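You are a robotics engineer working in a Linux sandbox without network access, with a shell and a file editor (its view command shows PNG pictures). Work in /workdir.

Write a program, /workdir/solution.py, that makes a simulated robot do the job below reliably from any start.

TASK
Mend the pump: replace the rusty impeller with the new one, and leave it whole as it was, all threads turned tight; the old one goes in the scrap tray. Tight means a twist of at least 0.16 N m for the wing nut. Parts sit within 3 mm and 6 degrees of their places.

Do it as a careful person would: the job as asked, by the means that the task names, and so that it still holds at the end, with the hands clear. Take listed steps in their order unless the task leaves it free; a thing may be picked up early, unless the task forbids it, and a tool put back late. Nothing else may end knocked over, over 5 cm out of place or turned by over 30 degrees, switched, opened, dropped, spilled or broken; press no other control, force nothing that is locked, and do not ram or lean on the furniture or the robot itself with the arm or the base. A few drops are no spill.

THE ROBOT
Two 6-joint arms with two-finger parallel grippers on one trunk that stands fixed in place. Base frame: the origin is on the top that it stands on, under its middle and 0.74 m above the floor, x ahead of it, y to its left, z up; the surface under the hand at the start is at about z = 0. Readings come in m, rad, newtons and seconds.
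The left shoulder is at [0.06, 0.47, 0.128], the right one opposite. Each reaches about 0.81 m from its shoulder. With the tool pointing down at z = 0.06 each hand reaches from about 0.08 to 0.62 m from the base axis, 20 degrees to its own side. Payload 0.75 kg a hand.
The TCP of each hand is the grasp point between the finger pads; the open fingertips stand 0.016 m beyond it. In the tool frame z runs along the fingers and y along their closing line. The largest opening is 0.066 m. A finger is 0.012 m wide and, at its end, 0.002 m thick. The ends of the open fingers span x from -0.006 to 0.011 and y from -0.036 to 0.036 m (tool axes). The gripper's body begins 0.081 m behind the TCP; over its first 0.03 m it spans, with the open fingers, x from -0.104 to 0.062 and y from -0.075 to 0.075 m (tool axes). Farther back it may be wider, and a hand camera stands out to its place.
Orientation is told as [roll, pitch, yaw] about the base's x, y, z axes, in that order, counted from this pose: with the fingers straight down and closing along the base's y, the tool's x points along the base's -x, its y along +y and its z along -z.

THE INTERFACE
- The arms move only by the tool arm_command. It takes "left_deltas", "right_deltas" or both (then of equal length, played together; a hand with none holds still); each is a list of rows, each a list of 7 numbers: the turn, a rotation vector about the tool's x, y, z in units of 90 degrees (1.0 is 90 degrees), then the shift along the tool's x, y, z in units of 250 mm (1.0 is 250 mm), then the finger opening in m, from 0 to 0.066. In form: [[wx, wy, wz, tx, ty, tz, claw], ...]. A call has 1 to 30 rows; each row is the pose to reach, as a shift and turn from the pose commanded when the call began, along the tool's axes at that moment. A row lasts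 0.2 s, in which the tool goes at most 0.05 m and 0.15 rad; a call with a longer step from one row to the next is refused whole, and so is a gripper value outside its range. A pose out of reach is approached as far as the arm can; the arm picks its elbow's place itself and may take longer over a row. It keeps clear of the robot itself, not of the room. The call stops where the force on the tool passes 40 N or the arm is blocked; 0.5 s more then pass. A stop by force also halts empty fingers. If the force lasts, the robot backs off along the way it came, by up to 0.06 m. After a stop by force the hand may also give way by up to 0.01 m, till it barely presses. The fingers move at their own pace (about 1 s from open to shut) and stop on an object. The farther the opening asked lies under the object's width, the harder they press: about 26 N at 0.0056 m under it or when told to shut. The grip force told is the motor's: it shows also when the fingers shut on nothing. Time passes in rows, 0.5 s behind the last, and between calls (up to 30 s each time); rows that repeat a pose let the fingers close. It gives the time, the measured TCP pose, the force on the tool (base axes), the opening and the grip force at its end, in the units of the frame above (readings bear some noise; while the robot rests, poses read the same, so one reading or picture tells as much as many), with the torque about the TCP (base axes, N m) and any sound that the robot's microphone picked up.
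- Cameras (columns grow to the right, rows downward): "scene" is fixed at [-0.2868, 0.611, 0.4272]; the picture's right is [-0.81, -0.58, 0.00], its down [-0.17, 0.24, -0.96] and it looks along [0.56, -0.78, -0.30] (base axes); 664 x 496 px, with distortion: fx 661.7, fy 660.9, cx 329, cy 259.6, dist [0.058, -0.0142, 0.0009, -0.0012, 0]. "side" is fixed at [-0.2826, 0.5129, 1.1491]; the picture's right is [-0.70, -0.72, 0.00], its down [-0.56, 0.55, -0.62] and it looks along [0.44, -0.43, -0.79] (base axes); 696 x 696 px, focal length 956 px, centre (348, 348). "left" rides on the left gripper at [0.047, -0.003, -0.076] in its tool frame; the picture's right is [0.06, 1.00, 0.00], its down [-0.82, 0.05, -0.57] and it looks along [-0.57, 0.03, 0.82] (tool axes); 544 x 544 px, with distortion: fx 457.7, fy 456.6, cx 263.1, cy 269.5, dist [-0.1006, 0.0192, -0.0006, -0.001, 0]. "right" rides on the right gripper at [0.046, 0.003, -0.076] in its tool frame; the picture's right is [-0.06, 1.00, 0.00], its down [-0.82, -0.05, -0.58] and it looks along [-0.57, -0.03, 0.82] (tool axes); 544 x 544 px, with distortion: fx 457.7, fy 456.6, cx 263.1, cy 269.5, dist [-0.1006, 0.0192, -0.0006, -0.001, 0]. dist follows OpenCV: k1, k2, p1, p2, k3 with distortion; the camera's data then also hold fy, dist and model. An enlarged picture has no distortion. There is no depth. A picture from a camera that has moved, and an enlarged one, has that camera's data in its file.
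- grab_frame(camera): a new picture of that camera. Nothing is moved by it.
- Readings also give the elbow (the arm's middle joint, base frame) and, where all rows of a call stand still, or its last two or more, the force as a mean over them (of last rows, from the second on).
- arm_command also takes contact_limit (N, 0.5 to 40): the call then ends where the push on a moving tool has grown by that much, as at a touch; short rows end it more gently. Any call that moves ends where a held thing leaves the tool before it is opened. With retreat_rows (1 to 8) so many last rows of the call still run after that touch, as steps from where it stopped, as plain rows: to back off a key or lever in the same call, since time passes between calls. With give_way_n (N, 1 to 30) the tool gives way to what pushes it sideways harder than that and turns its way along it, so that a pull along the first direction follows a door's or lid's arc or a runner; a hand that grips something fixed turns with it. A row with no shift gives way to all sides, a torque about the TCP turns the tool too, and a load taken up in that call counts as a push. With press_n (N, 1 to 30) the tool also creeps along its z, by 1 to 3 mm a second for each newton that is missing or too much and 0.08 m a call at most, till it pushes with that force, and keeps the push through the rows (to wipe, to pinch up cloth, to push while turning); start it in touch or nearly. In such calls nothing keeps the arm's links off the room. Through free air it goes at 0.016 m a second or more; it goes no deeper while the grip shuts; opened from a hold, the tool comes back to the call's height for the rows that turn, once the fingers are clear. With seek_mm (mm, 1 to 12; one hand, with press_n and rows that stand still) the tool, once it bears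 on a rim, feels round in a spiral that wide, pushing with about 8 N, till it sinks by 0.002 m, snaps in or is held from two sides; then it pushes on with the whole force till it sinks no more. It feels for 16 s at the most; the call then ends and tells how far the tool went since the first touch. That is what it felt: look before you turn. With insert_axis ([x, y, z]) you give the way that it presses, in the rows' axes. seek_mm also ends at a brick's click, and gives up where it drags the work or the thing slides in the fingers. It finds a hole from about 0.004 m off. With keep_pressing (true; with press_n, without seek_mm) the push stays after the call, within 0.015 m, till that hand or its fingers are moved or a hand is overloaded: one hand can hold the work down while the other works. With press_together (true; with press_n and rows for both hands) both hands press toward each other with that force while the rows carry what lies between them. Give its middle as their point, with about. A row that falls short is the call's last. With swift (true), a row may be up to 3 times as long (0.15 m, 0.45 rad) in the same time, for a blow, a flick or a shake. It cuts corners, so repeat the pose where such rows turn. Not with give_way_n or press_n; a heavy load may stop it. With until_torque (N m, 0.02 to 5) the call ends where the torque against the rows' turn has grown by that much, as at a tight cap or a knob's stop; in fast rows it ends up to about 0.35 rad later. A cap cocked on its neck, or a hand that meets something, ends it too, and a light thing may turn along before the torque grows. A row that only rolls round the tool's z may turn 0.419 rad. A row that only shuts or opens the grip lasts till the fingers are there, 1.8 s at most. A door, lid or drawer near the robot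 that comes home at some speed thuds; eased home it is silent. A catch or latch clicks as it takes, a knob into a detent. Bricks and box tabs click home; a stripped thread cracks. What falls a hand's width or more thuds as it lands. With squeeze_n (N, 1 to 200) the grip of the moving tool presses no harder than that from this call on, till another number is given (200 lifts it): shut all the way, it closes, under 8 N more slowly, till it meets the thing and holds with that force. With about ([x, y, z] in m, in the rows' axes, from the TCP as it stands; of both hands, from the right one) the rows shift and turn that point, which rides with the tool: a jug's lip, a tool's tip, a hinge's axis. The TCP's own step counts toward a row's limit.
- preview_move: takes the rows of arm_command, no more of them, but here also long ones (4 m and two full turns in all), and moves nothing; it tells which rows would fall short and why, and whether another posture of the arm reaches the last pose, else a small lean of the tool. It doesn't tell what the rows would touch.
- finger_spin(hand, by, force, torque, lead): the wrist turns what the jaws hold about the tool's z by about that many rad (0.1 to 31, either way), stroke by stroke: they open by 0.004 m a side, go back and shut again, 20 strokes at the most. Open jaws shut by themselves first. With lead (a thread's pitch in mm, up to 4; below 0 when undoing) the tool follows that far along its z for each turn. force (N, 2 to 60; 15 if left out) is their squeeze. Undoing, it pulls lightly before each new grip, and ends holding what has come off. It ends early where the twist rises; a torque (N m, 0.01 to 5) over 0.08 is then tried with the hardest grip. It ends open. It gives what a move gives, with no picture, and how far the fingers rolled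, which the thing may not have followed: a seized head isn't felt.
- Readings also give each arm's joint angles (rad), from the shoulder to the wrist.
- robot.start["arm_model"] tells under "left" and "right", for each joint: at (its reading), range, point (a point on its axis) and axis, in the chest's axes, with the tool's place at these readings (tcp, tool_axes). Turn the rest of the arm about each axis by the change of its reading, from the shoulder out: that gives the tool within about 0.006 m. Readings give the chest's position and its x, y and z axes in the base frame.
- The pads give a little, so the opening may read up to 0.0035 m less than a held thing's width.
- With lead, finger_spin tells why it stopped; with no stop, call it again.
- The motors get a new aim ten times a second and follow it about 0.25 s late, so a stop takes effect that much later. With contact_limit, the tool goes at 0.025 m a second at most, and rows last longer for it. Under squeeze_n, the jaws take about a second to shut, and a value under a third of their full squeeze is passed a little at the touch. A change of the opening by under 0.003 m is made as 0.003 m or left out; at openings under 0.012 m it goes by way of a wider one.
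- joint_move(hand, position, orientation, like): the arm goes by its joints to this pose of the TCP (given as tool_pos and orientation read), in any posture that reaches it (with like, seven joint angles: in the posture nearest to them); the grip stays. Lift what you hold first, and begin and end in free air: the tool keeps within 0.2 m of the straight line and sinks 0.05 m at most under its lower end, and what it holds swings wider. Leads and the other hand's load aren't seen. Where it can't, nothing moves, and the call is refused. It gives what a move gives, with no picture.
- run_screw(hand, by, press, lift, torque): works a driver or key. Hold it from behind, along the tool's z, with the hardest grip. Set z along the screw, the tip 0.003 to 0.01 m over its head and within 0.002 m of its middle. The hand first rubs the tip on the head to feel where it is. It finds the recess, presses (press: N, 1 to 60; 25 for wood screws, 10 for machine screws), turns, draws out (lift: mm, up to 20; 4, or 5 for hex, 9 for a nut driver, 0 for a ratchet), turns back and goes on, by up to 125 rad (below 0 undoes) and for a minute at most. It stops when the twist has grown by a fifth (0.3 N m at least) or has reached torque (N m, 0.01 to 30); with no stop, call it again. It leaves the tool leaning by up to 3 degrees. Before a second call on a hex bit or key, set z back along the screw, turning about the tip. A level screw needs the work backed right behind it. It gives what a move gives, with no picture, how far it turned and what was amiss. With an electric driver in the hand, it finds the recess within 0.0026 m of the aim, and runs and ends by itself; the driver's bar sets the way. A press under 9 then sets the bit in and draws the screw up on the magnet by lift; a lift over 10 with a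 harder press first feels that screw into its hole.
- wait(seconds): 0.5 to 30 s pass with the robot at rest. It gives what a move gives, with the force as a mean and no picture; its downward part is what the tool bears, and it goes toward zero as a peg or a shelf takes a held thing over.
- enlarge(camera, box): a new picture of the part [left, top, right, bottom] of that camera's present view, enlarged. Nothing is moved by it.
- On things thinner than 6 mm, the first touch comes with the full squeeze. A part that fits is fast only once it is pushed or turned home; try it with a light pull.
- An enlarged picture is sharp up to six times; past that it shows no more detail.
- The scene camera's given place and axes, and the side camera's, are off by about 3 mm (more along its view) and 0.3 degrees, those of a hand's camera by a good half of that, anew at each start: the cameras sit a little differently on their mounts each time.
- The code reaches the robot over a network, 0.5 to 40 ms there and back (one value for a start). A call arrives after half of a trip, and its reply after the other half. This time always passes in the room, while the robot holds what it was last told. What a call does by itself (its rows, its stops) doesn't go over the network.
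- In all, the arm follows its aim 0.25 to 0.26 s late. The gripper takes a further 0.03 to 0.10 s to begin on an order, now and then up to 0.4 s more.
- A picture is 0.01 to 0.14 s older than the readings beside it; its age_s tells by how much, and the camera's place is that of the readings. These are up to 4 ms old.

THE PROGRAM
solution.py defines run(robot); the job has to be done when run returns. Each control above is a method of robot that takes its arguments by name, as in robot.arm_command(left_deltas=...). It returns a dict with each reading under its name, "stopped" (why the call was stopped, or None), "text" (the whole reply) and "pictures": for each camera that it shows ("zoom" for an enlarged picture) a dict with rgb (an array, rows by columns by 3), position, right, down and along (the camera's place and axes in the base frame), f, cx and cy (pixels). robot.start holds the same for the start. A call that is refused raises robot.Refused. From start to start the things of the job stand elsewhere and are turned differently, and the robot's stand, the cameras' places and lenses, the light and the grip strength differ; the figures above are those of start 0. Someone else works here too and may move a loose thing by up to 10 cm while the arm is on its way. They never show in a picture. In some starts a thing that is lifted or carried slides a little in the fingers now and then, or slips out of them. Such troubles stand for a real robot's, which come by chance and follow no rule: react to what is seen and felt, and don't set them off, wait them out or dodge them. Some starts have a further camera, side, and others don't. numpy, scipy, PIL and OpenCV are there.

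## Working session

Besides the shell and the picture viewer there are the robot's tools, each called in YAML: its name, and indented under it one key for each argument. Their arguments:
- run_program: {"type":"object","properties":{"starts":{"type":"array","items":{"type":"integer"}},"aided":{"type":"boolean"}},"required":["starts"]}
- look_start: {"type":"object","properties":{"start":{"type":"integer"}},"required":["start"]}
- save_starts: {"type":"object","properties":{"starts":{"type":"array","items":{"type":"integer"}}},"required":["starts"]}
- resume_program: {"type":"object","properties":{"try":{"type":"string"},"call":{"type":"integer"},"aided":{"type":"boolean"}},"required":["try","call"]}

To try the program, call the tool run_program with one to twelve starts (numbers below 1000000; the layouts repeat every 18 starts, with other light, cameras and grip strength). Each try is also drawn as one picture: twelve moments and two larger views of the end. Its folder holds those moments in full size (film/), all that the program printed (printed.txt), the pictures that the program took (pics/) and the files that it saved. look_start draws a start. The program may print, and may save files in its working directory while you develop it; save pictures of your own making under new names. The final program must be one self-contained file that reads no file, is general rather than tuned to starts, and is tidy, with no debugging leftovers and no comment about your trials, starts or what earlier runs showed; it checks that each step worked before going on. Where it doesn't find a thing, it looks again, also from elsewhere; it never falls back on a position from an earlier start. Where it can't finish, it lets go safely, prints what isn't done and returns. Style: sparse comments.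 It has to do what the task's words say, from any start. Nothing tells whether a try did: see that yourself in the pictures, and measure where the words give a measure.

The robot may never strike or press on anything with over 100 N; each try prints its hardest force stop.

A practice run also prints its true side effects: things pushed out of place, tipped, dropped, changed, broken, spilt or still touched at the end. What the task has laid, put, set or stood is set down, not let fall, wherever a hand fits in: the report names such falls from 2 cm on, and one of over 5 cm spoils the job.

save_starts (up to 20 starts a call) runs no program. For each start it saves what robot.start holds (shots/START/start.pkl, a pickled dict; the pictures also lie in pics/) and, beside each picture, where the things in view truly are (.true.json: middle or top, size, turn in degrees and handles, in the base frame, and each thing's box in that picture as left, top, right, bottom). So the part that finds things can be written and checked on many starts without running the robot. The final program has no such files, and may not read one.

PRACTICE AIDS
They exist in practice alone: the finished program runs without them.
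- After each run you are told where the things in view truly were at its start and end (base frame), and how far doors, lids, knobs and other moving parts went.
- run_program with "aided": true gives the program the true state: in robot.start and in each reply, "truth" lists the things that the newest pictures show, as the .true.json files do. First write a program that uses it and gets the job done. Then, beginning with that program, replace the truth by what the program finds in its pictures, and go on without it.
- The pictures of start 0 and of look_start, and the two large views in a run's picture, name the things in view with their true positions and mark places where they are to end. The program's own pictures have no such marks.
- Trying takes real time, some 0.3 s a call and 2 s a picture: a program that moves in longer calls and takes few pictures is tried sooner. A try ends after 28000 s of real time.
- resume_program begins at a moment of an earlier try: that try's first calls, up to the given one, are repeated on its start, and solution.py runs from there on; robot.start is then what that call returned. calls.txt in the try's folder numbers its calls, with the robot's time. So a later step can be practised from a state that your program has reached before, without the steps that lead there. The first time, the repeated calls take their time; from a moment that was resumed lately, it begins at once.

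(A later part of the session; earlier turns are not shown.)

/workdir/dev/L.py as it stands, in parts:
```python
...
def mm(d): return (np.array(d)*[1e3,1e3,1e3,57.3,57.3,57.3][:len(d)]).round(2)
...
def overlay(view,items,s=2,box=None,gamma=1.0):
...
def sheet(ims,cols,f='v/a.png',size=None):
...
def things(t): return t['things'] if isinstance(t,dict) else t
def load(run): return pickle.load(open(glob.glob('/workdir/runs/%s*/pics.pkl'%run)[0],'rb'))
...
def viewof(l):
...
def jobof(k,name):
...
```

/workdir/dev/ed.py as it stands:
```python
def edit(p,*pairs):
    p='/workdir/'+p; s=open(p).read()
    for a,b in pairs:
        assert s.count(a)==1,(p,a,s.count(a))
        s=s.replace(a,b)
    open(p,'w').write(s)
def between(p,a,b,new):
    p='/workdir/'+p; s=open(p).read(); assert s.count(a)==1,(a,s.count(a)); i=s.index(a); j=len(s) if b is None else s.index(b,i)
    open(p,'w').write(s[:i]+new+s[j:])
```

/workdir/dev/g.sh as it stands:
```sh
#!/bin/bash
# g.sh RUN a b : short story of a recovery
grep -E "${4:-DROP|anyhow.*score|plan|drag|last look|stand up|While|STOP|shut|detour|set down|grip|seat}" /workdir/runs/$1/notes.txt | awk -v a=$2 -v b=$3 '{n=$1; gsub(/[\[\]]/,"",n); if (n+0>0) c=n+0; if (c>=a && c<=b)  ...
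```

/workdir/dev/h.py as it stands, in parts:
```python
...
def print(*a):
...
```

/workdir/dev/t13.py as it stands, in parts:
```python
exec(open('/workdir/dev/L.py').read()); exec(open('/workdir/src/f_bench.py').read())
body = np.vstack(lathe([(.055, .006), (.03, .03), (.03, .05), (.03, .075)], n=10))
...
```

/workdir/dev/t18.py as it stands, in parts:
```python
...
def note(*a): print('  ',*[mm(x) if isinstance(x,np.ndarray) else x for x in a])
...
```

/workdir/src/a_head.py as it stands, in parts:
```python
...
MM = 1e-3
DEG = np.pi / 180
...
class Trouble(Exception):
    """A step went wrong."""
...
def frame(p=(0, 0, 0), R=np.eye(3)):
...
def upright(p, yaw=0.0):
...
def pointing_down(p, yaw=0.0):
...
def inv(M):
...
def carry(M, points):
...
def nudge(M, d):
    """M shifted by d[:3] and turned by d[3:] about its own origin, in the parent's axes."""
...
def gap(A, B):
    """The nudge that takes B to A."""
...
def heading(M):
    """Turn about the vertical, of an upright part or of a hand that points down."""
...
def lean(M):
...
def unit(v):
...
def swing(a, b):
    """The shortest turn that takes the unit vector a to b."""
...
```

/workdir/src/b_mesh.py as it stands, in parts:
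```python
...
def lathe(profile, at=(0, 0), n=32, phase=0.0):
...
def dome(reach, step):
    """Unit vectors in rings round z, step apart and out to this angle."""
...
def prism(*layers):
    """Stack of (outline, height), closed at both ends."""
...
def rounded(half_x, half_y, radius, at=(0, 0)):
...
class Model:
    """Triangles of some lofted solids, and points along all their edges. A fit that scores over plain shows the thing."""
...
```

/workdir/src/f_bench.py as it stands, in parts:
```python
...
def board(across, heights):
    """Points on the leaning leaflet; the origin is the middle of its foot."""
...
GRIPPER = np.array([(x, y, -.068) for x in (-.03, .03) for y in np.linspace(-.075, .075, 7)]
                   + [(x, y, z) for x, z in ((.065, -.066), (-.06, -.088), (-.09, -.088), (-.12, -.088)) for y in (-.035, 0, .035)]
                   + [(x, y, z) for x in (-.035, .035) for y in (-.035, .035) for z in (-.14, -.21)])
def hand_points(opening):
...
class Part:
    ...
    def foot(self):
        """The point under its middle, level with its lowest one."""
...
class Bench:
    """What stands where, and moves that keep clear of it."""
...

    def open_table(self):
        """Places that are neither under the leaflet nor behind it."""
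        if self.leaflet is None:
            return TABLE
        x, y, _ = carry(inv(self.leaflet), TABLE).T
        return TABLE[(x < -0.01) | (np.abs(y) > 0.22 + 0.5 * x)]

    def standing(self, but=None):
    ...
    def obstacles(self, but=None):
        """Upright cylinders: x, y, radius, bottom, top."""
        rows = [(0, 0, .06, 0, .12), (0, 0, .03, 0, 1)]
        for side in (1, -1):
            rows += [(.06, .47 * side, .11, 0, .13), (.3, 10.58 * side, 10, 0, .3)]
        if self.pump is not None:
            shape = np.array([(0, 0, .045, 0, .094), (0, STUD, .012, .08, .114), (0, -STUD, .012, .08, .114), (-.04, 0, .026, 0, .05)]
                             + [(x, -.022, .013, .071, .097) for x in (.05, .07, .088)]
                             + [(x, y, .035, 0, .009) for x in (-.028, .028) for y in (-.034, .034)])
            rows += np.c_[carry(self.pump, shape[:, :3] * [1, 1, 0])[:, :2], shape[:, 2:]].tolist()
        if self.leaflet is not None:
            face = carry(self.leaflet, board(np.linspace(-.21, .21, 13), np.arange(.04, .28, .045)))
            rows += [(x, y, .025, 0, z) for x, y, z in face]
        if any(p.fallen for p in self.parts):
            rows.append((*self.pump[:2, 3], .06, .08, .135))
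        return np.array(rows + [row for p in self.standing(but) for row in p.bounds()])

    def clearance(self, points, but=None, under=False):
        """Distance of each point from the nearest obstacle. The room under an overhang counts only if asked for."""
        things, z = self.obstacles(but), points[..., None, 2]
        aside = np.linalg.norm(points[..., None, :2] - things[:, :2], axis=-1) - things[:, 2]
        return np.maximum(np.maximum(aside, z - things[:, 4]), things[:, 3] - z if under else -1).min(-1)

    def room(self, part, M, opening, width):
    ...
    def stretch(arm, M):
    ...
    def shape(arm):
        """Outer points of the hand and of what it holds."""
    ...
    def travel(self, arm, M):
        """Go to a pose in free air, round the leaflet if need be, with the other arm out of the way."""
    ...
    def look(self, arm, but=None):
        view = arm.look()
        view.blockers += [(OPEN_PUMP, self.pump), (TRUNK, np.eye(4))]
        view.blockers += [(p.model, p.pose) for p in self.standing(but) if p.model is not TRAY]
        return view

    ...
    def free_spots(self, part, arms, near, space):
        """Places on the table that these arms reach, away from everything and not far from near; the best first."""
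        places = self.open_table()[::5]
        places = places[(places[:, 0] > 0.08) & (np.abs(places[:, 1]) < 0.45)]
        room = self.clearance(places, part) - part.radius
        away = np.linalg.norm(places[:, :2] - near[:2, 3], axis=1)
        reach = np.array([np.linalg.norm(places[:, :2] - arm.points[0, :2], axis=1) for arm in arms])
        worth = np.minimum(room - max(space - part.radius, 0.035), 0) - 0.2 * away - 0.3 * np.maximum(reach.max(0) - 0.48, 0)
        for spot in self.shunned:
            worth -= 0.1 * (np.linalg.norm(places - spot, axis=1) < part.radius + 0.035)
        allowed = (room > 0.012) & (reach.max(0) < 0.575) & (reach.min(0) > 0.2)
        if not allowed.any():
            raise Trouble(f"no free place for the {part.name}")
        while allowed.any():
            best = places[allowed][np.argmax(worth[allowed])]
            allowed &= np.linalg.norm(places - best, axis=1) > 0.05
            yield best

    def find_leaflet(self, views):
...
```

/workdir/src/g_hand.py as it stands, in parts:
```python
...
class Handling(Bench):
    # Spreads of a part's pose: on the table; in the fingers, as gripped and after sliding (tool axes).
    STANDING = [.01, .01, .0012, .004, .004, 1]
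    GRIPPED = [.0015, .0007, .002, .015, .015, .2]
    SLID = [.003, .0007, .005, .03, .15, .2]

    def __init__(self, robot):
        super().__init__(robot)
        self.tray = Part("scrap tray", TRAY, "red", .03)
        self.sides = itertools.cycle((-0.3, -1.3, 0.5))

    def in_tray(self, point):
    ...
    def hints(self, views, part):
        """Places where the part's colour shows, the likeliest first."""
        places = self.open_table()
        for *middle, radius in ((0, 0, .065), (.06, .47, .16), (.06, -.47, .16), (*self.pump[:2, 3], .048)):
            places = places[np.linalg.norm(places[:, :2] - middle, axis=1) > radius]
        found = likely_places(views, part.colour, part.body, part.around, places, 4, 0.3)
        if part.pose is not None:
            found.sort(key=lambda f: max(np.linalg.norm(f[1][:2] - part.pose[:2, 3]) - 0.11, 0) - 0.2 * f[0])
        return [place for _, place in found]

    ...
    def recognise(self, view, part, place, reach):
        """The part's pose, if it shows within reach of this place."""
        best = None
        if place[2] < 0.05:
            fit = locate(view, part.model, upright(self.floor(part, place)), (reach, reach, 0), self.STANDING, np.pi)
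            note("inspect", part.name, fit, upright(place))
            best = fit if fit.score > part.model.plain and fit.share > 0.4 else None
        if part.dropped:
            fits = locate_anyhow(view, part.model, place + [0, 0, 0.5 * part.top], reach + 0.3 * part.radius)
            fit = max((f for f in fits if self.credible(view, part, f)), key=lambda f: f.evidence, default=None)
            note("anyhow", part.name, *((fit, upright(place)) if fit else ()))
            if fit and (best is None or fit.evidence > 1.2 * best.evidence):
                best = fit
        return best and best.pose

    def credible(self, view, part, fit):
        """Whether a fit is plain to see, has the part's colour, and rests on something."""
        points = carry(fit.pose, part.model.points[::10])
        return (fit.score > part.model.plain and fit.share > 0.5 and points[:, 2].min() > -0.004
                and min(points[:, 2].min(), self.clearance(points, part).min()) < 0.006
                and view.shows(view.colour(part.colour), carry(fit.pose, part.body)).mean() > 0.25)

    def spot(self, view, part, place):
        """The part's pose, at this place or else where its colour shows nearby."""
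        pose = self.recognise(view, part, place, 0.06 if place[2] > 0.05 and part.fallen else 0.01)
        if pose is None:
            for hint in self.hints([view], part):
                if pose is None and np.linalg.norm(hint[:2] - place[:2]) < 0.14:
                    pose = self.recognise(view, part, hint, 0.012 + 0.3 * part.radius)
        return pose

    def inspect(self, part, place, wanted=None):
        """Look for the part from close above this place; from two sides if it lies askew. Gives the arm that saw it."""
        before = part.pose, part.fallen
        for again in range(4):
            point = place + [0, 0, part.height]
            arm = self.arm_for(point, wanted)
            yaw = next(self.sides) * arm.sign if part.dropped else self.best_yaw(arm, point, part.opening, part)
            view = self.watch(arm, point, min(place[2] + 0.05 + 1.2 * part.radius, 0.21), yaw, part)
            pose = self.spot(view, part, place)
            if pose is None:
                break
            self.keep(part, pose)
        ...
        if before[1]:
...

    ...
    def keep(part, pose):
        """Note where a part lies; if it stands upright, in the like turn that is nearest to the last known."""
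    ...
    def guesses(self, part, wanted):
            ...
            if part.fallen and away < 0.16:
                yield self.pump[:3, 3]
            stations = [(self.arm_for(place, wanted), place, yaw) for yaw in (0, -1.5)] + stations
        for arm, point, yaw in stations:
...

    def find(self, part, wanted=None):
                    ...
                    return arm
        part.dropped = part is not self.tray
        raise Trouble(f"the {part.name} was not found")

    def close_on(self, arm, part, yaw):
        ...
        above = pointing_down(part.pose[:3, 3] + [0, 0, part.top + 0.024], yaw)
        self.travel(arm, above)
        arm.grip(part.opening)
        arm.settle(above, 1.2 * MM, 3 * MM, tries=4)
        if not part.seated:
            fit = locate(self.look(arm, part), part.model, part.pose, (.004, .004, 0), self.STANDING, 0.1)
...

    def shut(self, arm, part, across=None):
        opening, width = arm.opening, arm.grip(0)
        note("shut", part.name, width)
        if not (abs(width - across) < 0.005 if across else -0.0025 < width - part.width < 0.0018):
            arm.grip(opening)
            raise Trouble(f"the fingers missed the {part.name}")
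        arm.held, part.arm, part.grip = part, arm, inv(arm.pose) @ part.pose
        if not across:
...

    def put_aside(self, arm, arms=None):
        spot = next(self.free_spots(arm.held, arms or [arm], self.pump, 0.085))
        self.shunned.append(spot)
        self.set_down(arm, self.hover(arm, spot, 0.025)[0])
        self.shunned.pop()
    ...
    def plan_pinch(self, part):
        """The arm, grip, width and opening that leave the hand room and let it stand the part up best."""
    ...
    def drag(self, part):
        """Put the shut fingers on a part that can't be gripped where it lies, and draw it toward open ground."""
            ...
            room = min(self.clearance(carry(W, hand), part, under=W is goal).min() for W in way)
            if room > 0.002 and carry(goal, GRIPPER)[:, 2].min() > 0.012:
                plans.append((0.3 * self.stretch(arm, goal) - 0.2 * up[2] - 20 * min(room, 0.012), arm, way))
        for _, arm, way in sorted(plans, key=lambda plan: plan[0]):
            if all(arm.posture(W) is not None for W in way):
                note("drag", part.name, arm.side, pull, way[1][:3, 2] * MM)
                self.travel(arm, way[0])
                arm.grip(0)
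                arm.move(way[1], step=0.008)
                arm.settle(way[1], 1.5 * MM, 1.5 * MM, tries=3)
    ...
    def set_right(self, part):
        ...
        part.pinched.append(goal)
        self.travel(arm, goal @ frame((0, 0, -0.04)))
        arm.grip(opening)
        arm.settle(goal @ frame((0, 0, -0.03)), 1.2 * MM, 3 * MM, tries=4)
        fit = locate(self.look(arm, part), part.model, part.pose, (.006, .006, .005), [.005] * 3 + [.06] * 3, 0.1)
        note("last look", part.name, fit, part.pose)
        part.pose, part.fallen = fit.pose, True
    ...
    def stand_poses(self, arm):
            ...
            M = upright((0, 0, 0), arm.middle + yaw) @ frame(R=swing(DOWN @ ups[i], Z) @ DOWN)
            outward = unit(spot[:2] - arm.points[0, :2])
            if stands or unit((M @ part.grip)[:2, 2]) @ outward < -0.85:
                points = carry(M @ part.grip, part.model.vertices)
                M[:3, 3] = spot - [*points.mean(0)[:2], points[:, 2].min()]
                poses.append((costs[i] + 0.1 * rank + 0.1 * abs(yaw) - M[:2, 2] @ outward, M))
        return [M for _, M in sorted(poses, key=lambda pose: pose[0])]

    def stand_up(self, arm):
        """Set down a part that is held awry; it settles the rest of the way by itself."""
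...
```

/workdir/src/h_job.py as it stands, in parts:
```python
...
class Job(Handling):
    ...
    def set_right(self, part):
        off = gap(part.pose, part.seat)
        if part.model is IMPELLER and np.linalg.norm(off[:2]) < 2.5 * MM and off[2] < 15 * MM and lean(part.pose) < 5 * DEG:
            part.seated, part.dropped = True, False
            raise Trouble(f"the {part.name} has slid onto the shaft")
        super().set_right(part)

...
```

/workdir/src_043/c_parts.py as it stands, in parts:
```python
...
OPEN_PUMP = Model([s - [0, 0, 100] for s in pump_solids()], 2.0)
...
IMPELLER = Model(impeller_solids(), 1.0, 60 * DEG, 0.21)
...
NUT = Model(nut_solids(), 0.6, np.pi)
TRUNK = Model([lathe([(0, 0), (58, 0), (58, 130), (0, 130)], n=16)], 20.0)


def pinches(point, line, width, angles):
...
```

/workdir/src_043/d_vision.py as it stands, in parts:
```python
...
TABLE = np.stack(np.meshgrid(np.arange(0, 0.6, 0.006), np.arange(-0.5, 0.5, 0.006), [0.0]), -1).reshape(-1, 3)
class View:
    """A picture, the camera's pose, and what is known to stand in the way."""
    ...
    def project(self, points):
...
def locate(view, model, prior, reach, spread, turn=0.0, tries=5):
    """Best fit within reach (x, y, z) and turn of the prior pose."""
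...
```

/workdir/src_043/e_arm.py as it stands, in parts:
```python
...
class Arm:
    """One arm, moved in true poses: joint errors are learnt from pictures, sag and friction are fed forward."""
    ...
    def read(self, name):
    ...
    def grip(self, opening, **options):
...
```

```bash
cd /workdir && dev/g.sh 047_start9 321 442; echo ------; dev/g.sh 047_start14 139 414
```

```text
[328] last look 0.42 1.00 | true [-1.2 -0.4 0.9 -0 -0 -0.4] tilt 0
[333] shut 0.0155
[335] grip 0.51 0.96 | true [-1 0.2 0.5 -0.5 -0.2 -0.1] tilt 0
[336] DROP [-400 -57300 142600]
[343] anyhow 0.30 1.11 | mid [50.8 -70 19.6] lean 42 tilt 0 z 113
[351] anyhow 0.37 1.02 | mid [-0.7 1.3 2.8] lean 94 tilt 90 z 8
[353] anyhow 0.45 1.02 | mid [0.1 0.7 -0.1] lean 88 tilt 90 z 8
[353] drag right [-0 -45 0] [0.1 0.5 -0.9]
[363] anyhow 0.42 1.00 | mid [-0.7 -0.6 1.5] lean 90 tilt 90 z 8
[365] anyhow 0.36 1.00 | mid [-1.1 0.9 2.7] lean 91 tilt 90 z 8
[365] plan 7.6891 right 0.0385 0.0525 [-0.5 0.6 -0.7] 90.0000
[369] last look 0.41 1.00 | mid [0.9 -1.7 0.7] lean 90 tilt 90 z 8
[384] shut 0.0000
[385] !  fingers missed the 
[390] anyhow 0.40 1.00 | mid [0.1 0.3 1.1] lean 92 tilt 90 z 8
[392] anyhow 0.39 0.99 | mid [0.3 0.6 -0.1] lean 90 tilt 90 z 8
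[392] drag right [-0 -45 0] [-0.3 0.4 -0.9]
[394] !  right arm fell short
[398] anyhow 0.37 1.00 | mid [-0.4 0.7 1.1] lean 90 tilt 90 z 8
[400] anyhow 0.37 1.00 | mid [-0.5 -0 1.1] lean 90 tilt 90 z 8
[400] drag right [-0 -45 0] [-0.3 0.4 -0.9]
[402] !  right arm fell short
[406] anyhow 0.41 0.99 | mid [0.4 0.6 -0.2] lean 90 tilt 90 z 8
[408] anyhow 0.39 0.96 | mid [0.1 0.6 0.3] lean 91 tilt 90 z 8
[408] drag right [-0 -45 0] [-0.3 0.4 -0.9]
[410] !  right arm fell short
[414] anyhow 0.36 1.01 | mid [-0.2 0.1 1.5] lean 90 tilt 90 z 8
[416] anyhow 0.37 1.05 | mid [-0 0.3 0.3] lean 90 tilt 90 z 8
[416] drag right [-0 -45 0] [-0.3 0.4 -0.9]
[418] !  right arm fell short
[422] anyhow 0.38 1.00 | mid [0.3 0.6 0.4] lean 90 tilt 90 z 8
[424] anyhow 0.37 1.01 | mid [-0.4 0.3 0.8] lean 90 tilt 90 z 8
[424] drag right [-0 -45 0] [-0.3 0.4 -0.9]
[426] !  right arm fell short
[430] anyhow 0.40 1.00 | mid [0.3 0.6 -0.6] lean 90 tilt 90 z 8
[432] anyhow 0.37 1.00 | mid [-0.2 0.6 1.3] lean 91 tilt 90 z 8
[432] drag right [-0 -45 0] [-0.3 0.4 -0.9]
[434] !  right arm fell short
[438] anyhow 0.38 1.00 | mid [-0.4 0.1 1.5] lean 90 tilt 90 z 8
[440] anyhow 0.39 1.04 | mid [0.5 0.5 -0.1] lean 90 tilt 90 z 8
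[440] drag right [-0 -45 0] [-0.3 0.4 -0.9]
[442] !  right arm fell short
------
[147] last look 0.38 1.00 | true [0.6 -0.3 0.7 -0 -0 0.3] tilt 0
[151] shut 0.0156
[153] grip 0.50 0.96 | true [0.7 -0.1 0.3 0 -0.3 0.1] tilt 0
[154] DROP [900 -57200 147300]
[161] anyhow 0.46 0.79 | mid [-0.1 -0.1 1.2] lean 0 tilt 0 z 120
[163] anyhow 0.42 0.97 | mid [0.1 -0.4 1.2] lean 0 tilt 0 z 120
[163] plan 0.7037 right 0.0385 0.0525 [-0 0 -1] 0.0001
[167] last look 0.42 0.97 | true [0.2 -0.1 0.9 -0.4 0.3 -0.4] tilt 0
[169] shut 0.0291
[170] !  fingers missed the 
[175] anyhow 0.43 0.85 | mid [0.1 -0.1 0.4] lean 0 tilt 0 z 120
[177] anyhow 0.39 0.98 | mid [-0.3 0.1 1.5] lean 0 tilt 0 z 120
[177] plan 0.7096 right 0.0385 0.0525 [-0 0 -1] 0.0001
[181] last look 0.41 0.97 | true [-0.2 -0 1.6 0.1 0.2 0 ] tilt 0
[184] shut 0.0000
[185] !  fingers missed the 
[238] !  was not found
[242] anyhow 0.43 0.68 | mid [-0.1 -0 0.6] lean 1 tilt 0 z 120
[244] anyhow 0.42 0.96 | mid [-0 0.3 -0.2] lean 1 tilt 0 z 120
[244] plan 0.5927 right 0.0385 0.0525 [0 -0 -1] 0.0001
[248] last look 0.40 0.97 | true [-0 -0 1.1 0.1 -0.2 0.1] tilt 0
[251] shut 0.0000
[252] !  fingers missed the 
[257] anyhow 0.43 0.85 | mid [0.2 -0.2 0.7] lean 1 tilt 0 z 120
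[259] anyhow 0.39 0.97 | mid [-0.9 -0.3 2.5] lean 1 tilt 0 z 120
[259] plan 1.0898 right 0.0385 0.0525 [-0 -0 -1] 0.0001
[259] drag right [-41.6 -17.2 0 ] [0 0 -1]
[269] anyhow 0.44 0.80 | mid [0 -0.1 0.5] lean 0 tilt 0 z 120
[271] anyhow 0.39 0.97 | mid [-0.9 -0.5 2.2] lean 0 tilt 0 z 120
[271] plan 0.6732 right 0.0385 0.0525 [-0 -0 -1] 0.0001
[275] last look 0.40 0.97 | true [0.2 -0.2 1.6 0.3 0.1 0.1] tilt 0
[283] [283] STOP stopped in row 1 (right hand): the held thing left the tool; the comma
[284] shut 0.0000
[285] !  fingers missed the 
[341] !  was not found
[399] !  was not found
[404] anyhow 0.46 0.92 | mid [-0.4 -0.3 0.5] lean 0 tilt 0 z 120
[406] anyhow 0.40 0.97 | mid [-0.9 -0.7 1.7] lean 0 tilt 0 z 120
[406] plan 0.5851 right 0.0385 0.0525 [0 0 -1] 0.0001
[410] last look 0.37 0.97 | true [-0.3 -0.5 1.7 0.5 -0.5 0.5] tilt 0
[413] shut 0.0000
[414] !  fingers missed the 
139-414 FAIL tilt['0'] plans6 drags1 troubles8
```

```bash
cd /workdir && cat > /tmp/q.py <<'E'
exec(open('/workdir/dev/L.py').read())
L,k=load('047_start9')
for e in k['log']:
    if e['n'] in (393,394): print(e['n'],e['control'],e['text'][:900],e['right_joint angles'],'\n')
j=jobof(k,'t394'); a=j.arms[1]; print(a.range)
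E
python3 /tmp/q.py; grep -n "^\[39[2-4]\]" runs/047_start9/notes.txt
```

```text
393 arm_command time_s: 725.5
left_tool_pos: [0.2197, 0.3771, 0.2024]
left_orientation: [-0.039, -0.019, 0.04]
left_contact_force: [-0.2, -0.6, 0.0]
left_torque: [0.01, 0.0, 0.0]
left_width: 0.0656
left_grip_force: 0.0
left_joint angles: [0.501, -0.607, 0.0, 2.199, 0.024, 1.513, 0.539]
left_elbow: [-0.0471, 0.529, 0.408]
right_tool_pos: [0.2747, -0.0489, 0.0998]
right_orientation: [0.545, 0.167, 0.313]
right_contact_force: [-1.4, -8.6, 26.0]
right_torque: [0.77, 0.29, 0.32]
right_width: 0.0659
right_grip_force: 0.0
right_joint angles: [0.88, 0.34, 0.0, 1.653, 0.628, 1.059, 0.323]
right_elbow: [0.159, -0.35, 0.391]
right joints allow a turn about the tool's z of: [2.618, -3.316]
chest position: [0.0001, -0.0, 0.1279]
chest axes: [[1.0, 0.0, 0.0002], [0.0, 1.0, 0.0], [-0.0002, 0.0, 1.0]] [0.88, 0.34, 0.0, 1.653, 0.628, 1.059, 0.323] 

394 joint_move time_s: 726.3
left_tool_pos: [0.2197, 0.3771, 0.2024]
left_orientation: [-0.039, -0.019, 0.04]
left_contact_force: [0.0, 0.2, 0.4]
left_torque: [0.0, 0.0, -0.02]
left_width: 0.0656
left_grip_force: 0.0
left_joint angles: [0.501, -0.607, 0.0, 2.199, 0.024, 1.513, 0.539]
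left_elbow: [-0.0471, 0.529, 0.408]
right_tool_pos: [0.2747, -0.049, 0.1003]
right_orientation: [0.545, 0.166, 0.316]
right_contact_force: [0.2, -0.4, 0.8]
right_torque: [0.08, 0.06, 0.05]
right_width: 0.0659
right_grip_force: 0.0
right_joint angles: [0.88, 0.339, 0.0, 1.651, 0.63, 1.061, 0.319]
right_elbow: [0.159, -0.35, 0.391]
chest position: [0.0001, -0.0, 0.1279]
chest axes: [[1.0, 0.0, 0.0], [0.0, 1.0, 0.0], [0.0, 0.0, 1.0]] [0.88, 0.339, 0.0, 1.651, 0.63, 1.061, 0.319] 

143:[392] inspect right wing nut score 0.12 share 1.00 [  5.7   0.4  -0.7   0.   -0.  -89.9] | mid [5.7 0.7 3.1] lean 0 tilt 90 z 8
144:[392] anyhow right wing nut score 0.39 share 0.99 [ 11.3   0.4   7.3  81.6 -60.6 -80.7] | mid [ 0.3  0.6 -0.1] lean 90 tilt 90 z 8
145:[392] room -0.0113
146:[392] drag right wing nut right [ -0. -45.   0.] [-0.3  0.4 -0.9]
147:[393] arrived [ -2.6  -6.  -26.6  -3.3   0.9  -0.5]
148:[394] While trying to nut: the right arm fell shortTraceback (most recent call last):
  File "/tmp/q.py", line 5, in <module>
    j=jobof(k,'t394'); a=j.arms[1]; print(a.range)
  File "<string>", line 45, in jobof
KeyError: 't394'
```

```bash
cd /workdir && cp -r src src_047 && cat > /tmp/e.py <<'E'
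exec(open('/workdir/dev/ed.py').read())
edit('src/c_parts.py',
('''TRUNK = Model([lathe([(0, 0), (58, 0), (58, 130), (0, 130)], n=16)], 20.0)
''','''TRUNK = Model([lathe([(0, 0), (58, 0), (58, 130), (0, 130)], n=16)], 20.0)
LEAFLET = Model([prism(*[(rounded(2, 215, 1, (12 + 0.57 * z, 0)), z) for z in (0, 270)])], 20.0)
'''))
edit('src/f_bench.py',
('''    def open_table(self):
        """Places that are neither under the leaflet nor behind it."""
        if self.leaflet is None:
            return TABLE
        x, y, _ = carry(inv(self.leaflet), TABLE).T
        return TABLE[(x < -0.01) | (np.abs(y) > 0.22 + 0.5 * x)]
''','''    def in_open(self, places, margin=0.01):
        """Which places are neither under the leaflet nor behind it."""
        if self.leaflet is None:
            return np.ones(places.shape[:-1], bool)
        x, y, _ = carry(inv(self.leaflet), places).T
        return (x < -margin) | (np.abs(y) > 0.22 + 0.5 * x)
'''),
('''        places = self.open_table()[::5]
''','''        places = TABLE[self.in_open(TABLE)][::5]
'''),
('''        view.blockers += [(OPEN_PUMP, self.pump), (TRUNK, np.eye(4))]
''','''        view.blockers += [(OPEN_PUMP, self.pump), (TRUNK, np.eye(4))] + [(LEAFLET, self.leaflet)] * (self.leaflet is not None)
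'''))
edit('src/g_hand.py',
('''        places = self.open_table()
''','''        places = TABLE[self.in_open(TABLE)]
'''),
('''            fit = max((f for f in fits if self.credible(view, part, f)), key=lambda f: f.evidence, default=None)
''','''            if not part.fallen:
                fits.append(locate(view, part.model, part.pose, (.006, .006, .005), self.LYING, 0.1))
            fit = max((f for f in fits if self.credible(view, part, f)), key=lambda f: f.evidence, default=None)
'''),
('''        return (fit.score > part.model.plain and fit.share > 0.5 and points[:, 2].min() > -0.004
                and min(points[:, 2].min(), self.clearance(points, part).min()) < 0.006
''','''        expected = not part.fallen and np.linalg.norm(gap(fit.pose, part.pose)[:3]) < 0.008
        return (fit.score > (0.8 if expected else 1) * part.model.plain and fit.share > 0.5
                and self.in_open(points.mean(0), -0.005) and points[:, 2].min() > -0.004
                and min(points[:, 2].min(), self.clearance(points, part).min()) < 0.006
'''),
('''    # Spreads of a part's pose: on the table; in the fingers, as gripped and after sliding (tool axes).
    STANDING = [.01, .01, .0012, .004, .004, 1]
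''','''    # Spreads of a part's pose: on the table, upright or not; in the fingers, as gripped and after sliding (tool axes).
    STANDING = [.01, .01, .0012, .004, .004, 1]
    LYING = [.005, .005, .005, .06, .06, .06]
'''),
('''        before = part.pose, part.fallen
        for again in range(4):
''','''        before, seen = (part.pose, part.fallen), False
        for _ in range(5):
'''),
('''            if pose is None:
                break
            self.keep(part, pose)
            off = np.linalg.norm(part.foot[:2] - place[:2])
            if (again and off < 0.006) if part.askew else off < 0.02:
                return arm
            place = part.foot
''','''            if pose is not None:
                self.keep(part, pose)
                off = np.linalg.norm(part.foot[:2] - place[:2])
                if (seen and off < 0.006) if part.askew else off < 0.02:
                    return arm
                place, seen = part.foot, True
            elif not (seen and part.dropped):
                break
'''),
('''                yield self.pump[:3, 3]
''','''                yield self.pump[:3, 3] + 0.03 * unit(place - self.pump[:3, 3] * [1, 1, 0])
                yield self.pump[:3, 3]
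'''),
('''        part.dropped = part is not self.tray
        raise''','''        part.dropped = part is not self.tray and part.pose is not None
        raise'''),
('''        self.travel(arm, above)
        arm.grip(part.opening)
''','''        arm.grip(part.opening)
        self.travel(arm, above)
'''),
('''        if not (abs(width - across) < 0.005 if across else''','''        if width < 1.2 * MM or not (abs(width - across) < 0.005 if across else'''),
('''    def put_aside(self, arm, arms=None):
''','''    def put_aside(self, arm, arms=None):
        if arm.held.awry:
            return self.stand_up(arm)
'''),
('''                self.travel(arm, way[0])
                arm.grip(0)
''','''                arm.grip(0)
                self.travel(arm, way[0])
'''),
('''        self.travel(arm, goal @ frame((0, 0, -0.04)))
        arm.grip(opening)
''','''        arm.grip(opening)
        self.travel(arm, goal @ frame((0, 0, -0.04)))
'''),
('''(.006, .006, .005), [.005] * 3 + [.06] * 3, 0.1)
        note("last look"''','''(.006, .006, .005), self.LYING, 0.1)
        note("last look"'''),
('''            outward = unit(spot[:2] - arm.points[0, :2])
            if stands or unit((M @ part.grip)[:2, 2]) @ outward < -0.85:
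                points = carry(M @ part.grip, part.model.vertices)
                M[:3, 3] = spot - [*points.mean(0)[:2], points[:, 2].min()]
                poses.append((costs[i] + 0.1 * rank + 0.1 * abs(yaw) - M[:2, 2] @ outward, M))
''','''            outward = unit(spot[:2] - arm.points[0, :2])
            astray = 0 if stands else max(unit((M @ part.grip)[:2, 2]) @ outward + 0.85, 0)
            points = carry(M @ part.grip, part.model.vertices)
            M[:3, 3] = spot - [*points.mean(0)[:2], points[:, 2].min()]
            poses.append((costs[i] + 5 * astray + 0.1 * rank + 0.1 * abs(yaw) - M[:2, 2] @ outward, M))
'''))
edit('src/h_job.py',
('''        if part.model is IMPELLER and np.linalg.norm(off[:2]) < 2.5 * MM and off[2] < 15 * MM and lean(part.pose) < 5 * DEG:
            part.seated, part.dropped = True, False
            raise Trouble(f"the {part.name} has slid onto the shaft")
''','''        if part is not self.cover and np.linalg.norm(off[:2]) < 2.5 * MM and off[2] < 15 * MM and lean(part.pose) < 5 * DEG:
            part.seated, part.dropped, part.turns = True, False, part.thread
            raise Trouble(f"the {part.name} has slid onto its seat")
'''))
E
python3 /tmp/e.py; dev/g.sh 047_start2 0 9999 | tail -22; cat runs/047_start2/printed.txt | tail -3; cat dev/t18.py | head -30
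```

```text
[182] anyhow 0.31 1.00 | mid [0.6 -0.8 0.7] lean 85 tilt 85 z 9
[184] anyhow 0.36 1.00 | mid [0.1 -0.3 -0.2] lean 85 tilt 85 z 9
[184] !  lies where no hand gets at it
[188] anyhow 0.37 1.00 | mid [-0.1 -0.6 1.8] lean 85 tilt 85 z 9
[190] anyhow 0.31 0.99 | mid [0.7 -0.8 0.4] lean 86 tilt 85 z 9
[190] !  lies where no hand gets at it
[194] anyhow 0.36 1.00 | mid [0.2 -0.4 -0.7] lean 85 tilt 85 z 9
[196] anyhow 0.38 1.00 | mid [-0.2 -0.8 0 ] lean 85 tilt 85 z 9
[196] !  lies where no hand gets at it
[200] anyhow 0.31 1.00 | mid [0.3 -1.2 1.1] lean 85 tilt 85 z 9
[202] anyhow 0.35 1.00 | mid [0.1 -0.5 0.1] lean 85 tilt 85 z 9
[202] !  lies where no hand gets at it
[206] anyhow 0.37 1.03 | mid [-0.2 -0.9 1.7] lean 85 tilt 85 z 9
[208] anyhow 0.31 1.00 | mid [0.4 -1.2 1.3] lean 85 tilt 85 z 9
[208] !  lies where no hand gets at it
[212] anyhow 0.36 1.00 | mid [0 -0.5 -0.2] lean 85 tilt 85 z 9
[214] anyhow 0.37 1.00 | mid [-0.3 -0.9 0.7] lean 85 tilt 85 z 9
[214] !  lies where no hand gets at it
[218] anyhow 0.31 1.00 | mid [0.6 -1.1 1.1] lean 85 tilt 85 z 9
[220] anyhow 0.36 1.00 | mid [0.3 -0.6 -0.2] lean 85 tilt 85 z 9
[220] !  lies where no hand gets at it
145-220 FAIL tilt['0'] plans0 drags0 troubles8
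145-220 FAIL tilt['0'] plans0 drags0 troubles8
exec(open('/workdir/dev/L.py').read())
def note(*a): print('  ',*[mm(x) if isinstance(x,np.ndarray) else x for x in a])
print([round(Part('a',m,'',0).steady/DEG) for m in (NUT,IMPELLER,COVER)])
class Stop(Exception): pass
def tr(s,arm,M): print('   travel',mm(M[:3,3]),M[:3,2]); raise Stop
for run,cp,n,i in (('044_start8','t343',241,0),('044_start8','t343',354,0),('044_start9','t366',366,1),('044_start9','t180',187,0),('044_start17','t520',527,4),('044_start12','t415',430,2)):
    L,k=load(run); job=jobof(k,cp); p=job.parts[i]
    l=[l for l in L if l['n']<=n and l.get('fits')][-1]; p.pose=[f for f in l['fits'] if f[4]>.25][-1][2]; p.fallen=False; p.pinched=[]
    print(run,n,p.name,mm(p.pose[:3,3]),round(lean(p.pose)/DEG)); t=time.time()
    Job.travel=tr
    try: job.drag(p)
    except Stop: pass
    except Trouble as e: print(e)
    print('  t',round(time.time()-t,1))
    plan=job.plan_pinch(p)
    if not plan: print('   no plan'); continue
    arm,hold,width,opening=plan; arm.held,p.arm,p.grip=p,arm,inv(hold); here=p.pose@hold
    Arm.pose=property(lambda s:here)
    try: job.stand_up(arm)
    except Stop: pass
    except Trouble as e: print(e)
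    print('  t',round(time.time()-t,1))
```

```bash
cd /workdir && cat > /tmp/q.py <<'E'
exec(open('/workdir/dev/L.py').read())
L,k=load('047_start2'); print(list(k['states']))
job=jobof(k,'d1' if 'd1' in k['states'] else 'd0')
l=[l for l in L if l['n']==184][0]; f=l['fits'][-1]; p=[x for x in job.parts if x.name==f[1]][0]; p.pose=f[2]; p.fallen=False
print(mm(job.leaflet[:3,3]),heading(job.leaflet)/DEG, 'nut',mm(p.foot),mm(carry(inv(job.leaflet),p.foot)), mm(job.pump[:3,3]))
print([x for x in l['truth'] if 'leaf' in x['name']], k['off'])
ims=[]
for n in (182,184):
    l=[l for l in L if l['n']==n][0]; v=viewof(l); im=overlay(v,[(NUT,l['fits'][-1][2])],1)
    for P in carry(job.leaflet,board(np.linspace(-.21,.21,85),(0,.04))):
        u=v.project(P); cv2.circle(im,(int(u[0]),int(u[1])),2,(0,255,0),-1)
    ims.append(im)
sheet(ims,2)
E
python3 /tmp/q.py; grep -h -A12 '"name": "[a-z ]*leaf' shots/2/pics/*side.true.json | tr -d ' \n' | cut -c1-500
```

```text
['d0']
[378. -50.   0.] -11.459155902616468 nut [ 356.05 -118.3    -0.48] [ -7.94 -71.3   -0.48] [261.94 -48.01 100.  ]
[{'name': 'pump leaflet', 'centre': [0.477, -0.063, 0.133], 'size': [0.42, 0.193, 0.265], 'yaw': -101.0, 'tilt': 0, 'foot_top_z': [0.0, 0.265]}] [ 0.002  0.005 -0.   ]
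{"time_s":0.0,"things":[{"name":"newimpeller","centre":[0.282,-0.158,0.014],"size":[0.056,0.056,0.028],"yaw":107.0,"tilt":0,"foot_top_z":[0.0,0.028],"box":[460,446,493,474]},{"name":"pumpcover","centre":[0.26,-0.053,0.109],"size":[0.138,0.088,0.034],"yaw":-90.0,"tilt":0,"foot_top_z":[0.092,0.126],"box":[386,384,458,422]},{"name":"wingnut","centre":[0.26,0.005,0.113],"size":[0.017,0.039,0.022],"yaw":-90.0,"tilt":0,"foot_top_z":[0.102,0.124],"box":[387,372,401,390]},{"name":"wingnut","centre":[0.2
```

View /workdir/v/a.png

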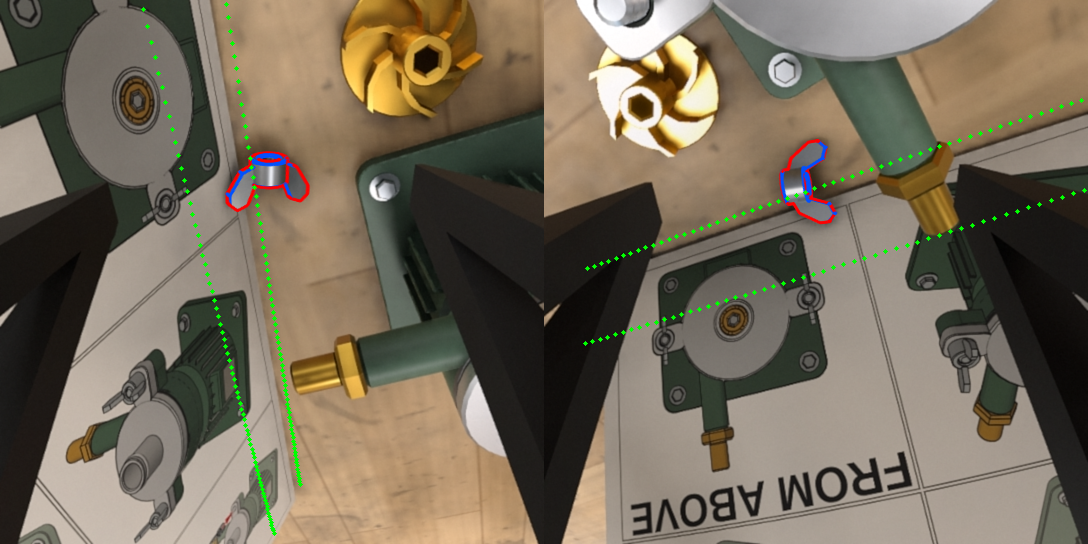

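```bash
cd /workdir && cat > /tmp/e.py <<'E'
exec(open('/workdir/dev/ed.py').read())
edit('src/f_bench.py',
('''        if self.leaflet is not None:
            face = carry(self.leaflet, board(np.linspace(-.21, .21, 13), np.arange(.04, .28, .045)))
            rows += [(x, y, .025, 0, z) for x, y, z in face]
''',''),
('''        return np.maximum(np.maximum(aside, z - things[:, 4]), things[:, 3] - z if under else -1).min(-1)
''','''        room = np.maximum(np.maximum(aside, z - things[:, 4]), things[:, 3] - z if under else -1).min(-1)
        if self.leaflet is None:
            return room
        x, y, z = np.moveaxis(carry(inv(self.leaflet), points), -1, 0)
        return np.minimum(room, np.max([0.45 * z - 0.87 * x - 0.002, np.abs(y) - 0.235, z - 0.275, x - 0.21], 0))
'''))
E
python3 /tmp/e.py; cat > /tmp/q.py <<'E'
exec(open('/workdir/dev/L.py').read())
def note(*a): print('  ',*[mm(x) if isinstance(x,np.ndarray) else x for x in a])
class Stop(Exception): pass
def tr(s,arm,M): print('   travel',mm(M[:3,3]),M[:3,2]); raise Stop
L,k=load('047_start2')
job=jobof(k,'d0')
l=[l for l in L if l['n']==184][0]; f=l['fits'][-1]; p=[x for x in job.parts if x.name==f[1]][0]; p.pose=f[2]; p.fallen=False; p.arm=None
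Job.travel=tr; Arm.grip=lambda s,w:0
t=time.time(); print(job.plan_pinch(p) is not None, time.time()-t)
try: job.drag(p)
except Stop: pass
except Trouble as e: print(e)
# leaflet accuracy
import glob
for s in range(18):
    st=pickle.load(open('shots/%d/start.pkl'%s,'rb')); b=Bench.__new__(Bench)
    b.find_leaflet([View(st['pictures'][n]) for n in ("side","scene","left","right") if n in st['pictures']])
    T=[x for f in glob.glob('shots/%d/pics/*.true.json'%s) for x in json.load(open(f))['things'] if 'leaf' in x['name']][0]
    tp=upright(np.array(T['centre'])*[1,1,0],(T['yaw']+90)*DEG)@frame((-0.0965,0,0))
    d=inv(tp)@b.leaflet; print(s,len(st['pictures']),mm(d[:2,3]),round(heading(d)/DEG,1),end=' | ')
E
python3 /tmp/q.py
```

```text
False 0.8493070602416992
the right wing nut lies where no hand gets at it
0 4 [10.36  0.49] -2.7 | 1 4 [-0.5  1. ] -0.0 | 2 4 [-3.16 -6.13] -0.5 | 3 4 [ 1.39 -3.96] 0.3 | 4 4 [ 9.5  -3.08] -1.7 | 5 4 [-4.91  2.39] 0.5 | 6 4 [ 7.45 13.09] -3.3 | 7 4 [ 5.5 -1. ] -0.0 | 8 4 [ 4.85 20.6 ] -1.0 | 9 4 [-0.77 -6.87] 2.5 | 10 4 [ 7.44 -2.22] -1.7 | 11 4 [10.62 -4.5 ] 3.0 | 12 4 [19.63 -9.8 ] 1.5 | 13 4 [ 9.34 -4.6 ] 2.2 | 14 4 [-2.36  8.73] -1.0 | 15 4 [-2.76 14.27] 1.0 | 16 4 [7.23 0.78] 0.7 | 17 4 [ 7.5 -1. ] -0.0 | 
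```

```bash
cd /workdir && cat > /tmp/q.py <<'E'
exec(open('/workdir/dev/L.py').read())
L,k=load('047_start2')
job=jobof(k,'d0')
l=[l for l in L if l['n']==184][0]; f=l['fits'][-1]; part=[x for x in job.parts if x.name==f[1]][0]; part.pose=f[2]; part.fallen=False; part.arm=None
self=job
points, hand = carry(part.pose, part.model.points), hand_points(0)
top = points[np.argmax(points[:, 2] - 0.5 * np.linalg.norm(points[:, :2] - part.foot[:2], axis=1))]
pulls = lathe([(0.045, 0)], n=16)[0]
pull = pulls[np.argmax(sum(self.clearance(part.foot + k * pulls + [0, 0, 0.015], part) for k in (0.3, 0.6, 1)))]
print(mm(top),mm(pull)); R=[]
for arm, yaw, up in itertools.product(self.arms, np.arange(-120, 121, 30) * DEG, dome(55 * DEG, 15 * DEG)):
    goal = frame(top, swing(Z, up)) @ pointing_down((0, 0, 0), arm.middle + yaw) @ frame((-3.5 * MM, 0, -0.015))
    way = [goal @ frame((0, 0, -0.05)), goal, nudge(goal, np.r_[pull, 0, 0, 0])]
    c=[self.clearance(carry(W, hand), part, under=W is goal) for W in way]
    R.append((min(x.min() for x in c),arm.side,round(yaw/DEG),up,[(round(x.min()*1e3),mm(hand[x.argmin()])) for x in c]))
for r in sorted(R,key=lambda r:-r[0])[:5]: print(r)
E
python3 /tmp/q.py
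```

```text
[ 355.7  -119.39   17.1 ] [-31.82 -31.82   0.  ]
(np.float64(-0.004246524271442351), 'right', 60, array([-0.354, -0.612,  0.707]), [(21, array([ 65., -35., -66.])), (-4, array([ 65., -35., -66.])), (1, array([-7., 10.,  0.]))])
(np.float64(-0.004254434131750494), 'left', -60, array([-0.45 , -0.217,  0.866]), [(8, array([ 30., -50., -68.])), (-3, array([ 30., -75., -68.])), (-4, array([ 65., -35., -66.]))])
(np.float64(-0.004306181784142365), 'right', 120, array([-0.45 , -0.217,  0.866]), [(14, array([-30., -25., -68.])), (-3, array([-60., -35., -88.])), (-4, array([-7., 10.,  0.]))])
(np.float64(-0.004330026066492765), 'right', 120, array([-0.354, -0.612,  0.707]), [(21, array([ 65.,  35., -66.])), (-4, array([ 65.,  35., -66.])), (-2, array([-7., 10.,  0.]))])
(np.float64(-0.004357666169260397), 'right', 90, array([-0.354, -0.612,  0.707]), [(24, array([ 0.,  2., 16.])), (0, array([ 65., -35., -66.])), (-4, array([-7., 10.,  0.]))])
```

```bash
cd /workdir && cat > /tmp/e.py <<'E'
exec(open('/workdir/dev/ed.py').read())
edit('src/g_hand.py',
('''            if room > 0.002 and carry(goal, GRIPPER)[:, 2].min() > 0.012:
                plans.append((0.3 * self.stretch(arm, goal) - 0.2 * up[2] - 20 * min(room, 0.012), arm, way))
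''','''            if room > -0.005 and carry(goal, GRIPPER)[:, 2].min() > 0.012:
                plans.append((0.3 * self.stretch(arm, goal) - 0.2 * up[2] + 0.25 * np.exp(-room / 0.005), arm, way))
'''))
E
python3 /tmp/e.py; ./mk.sh dev/h.py dev/full.py && python3 -c "import solution"
```

```text
(no output)
```

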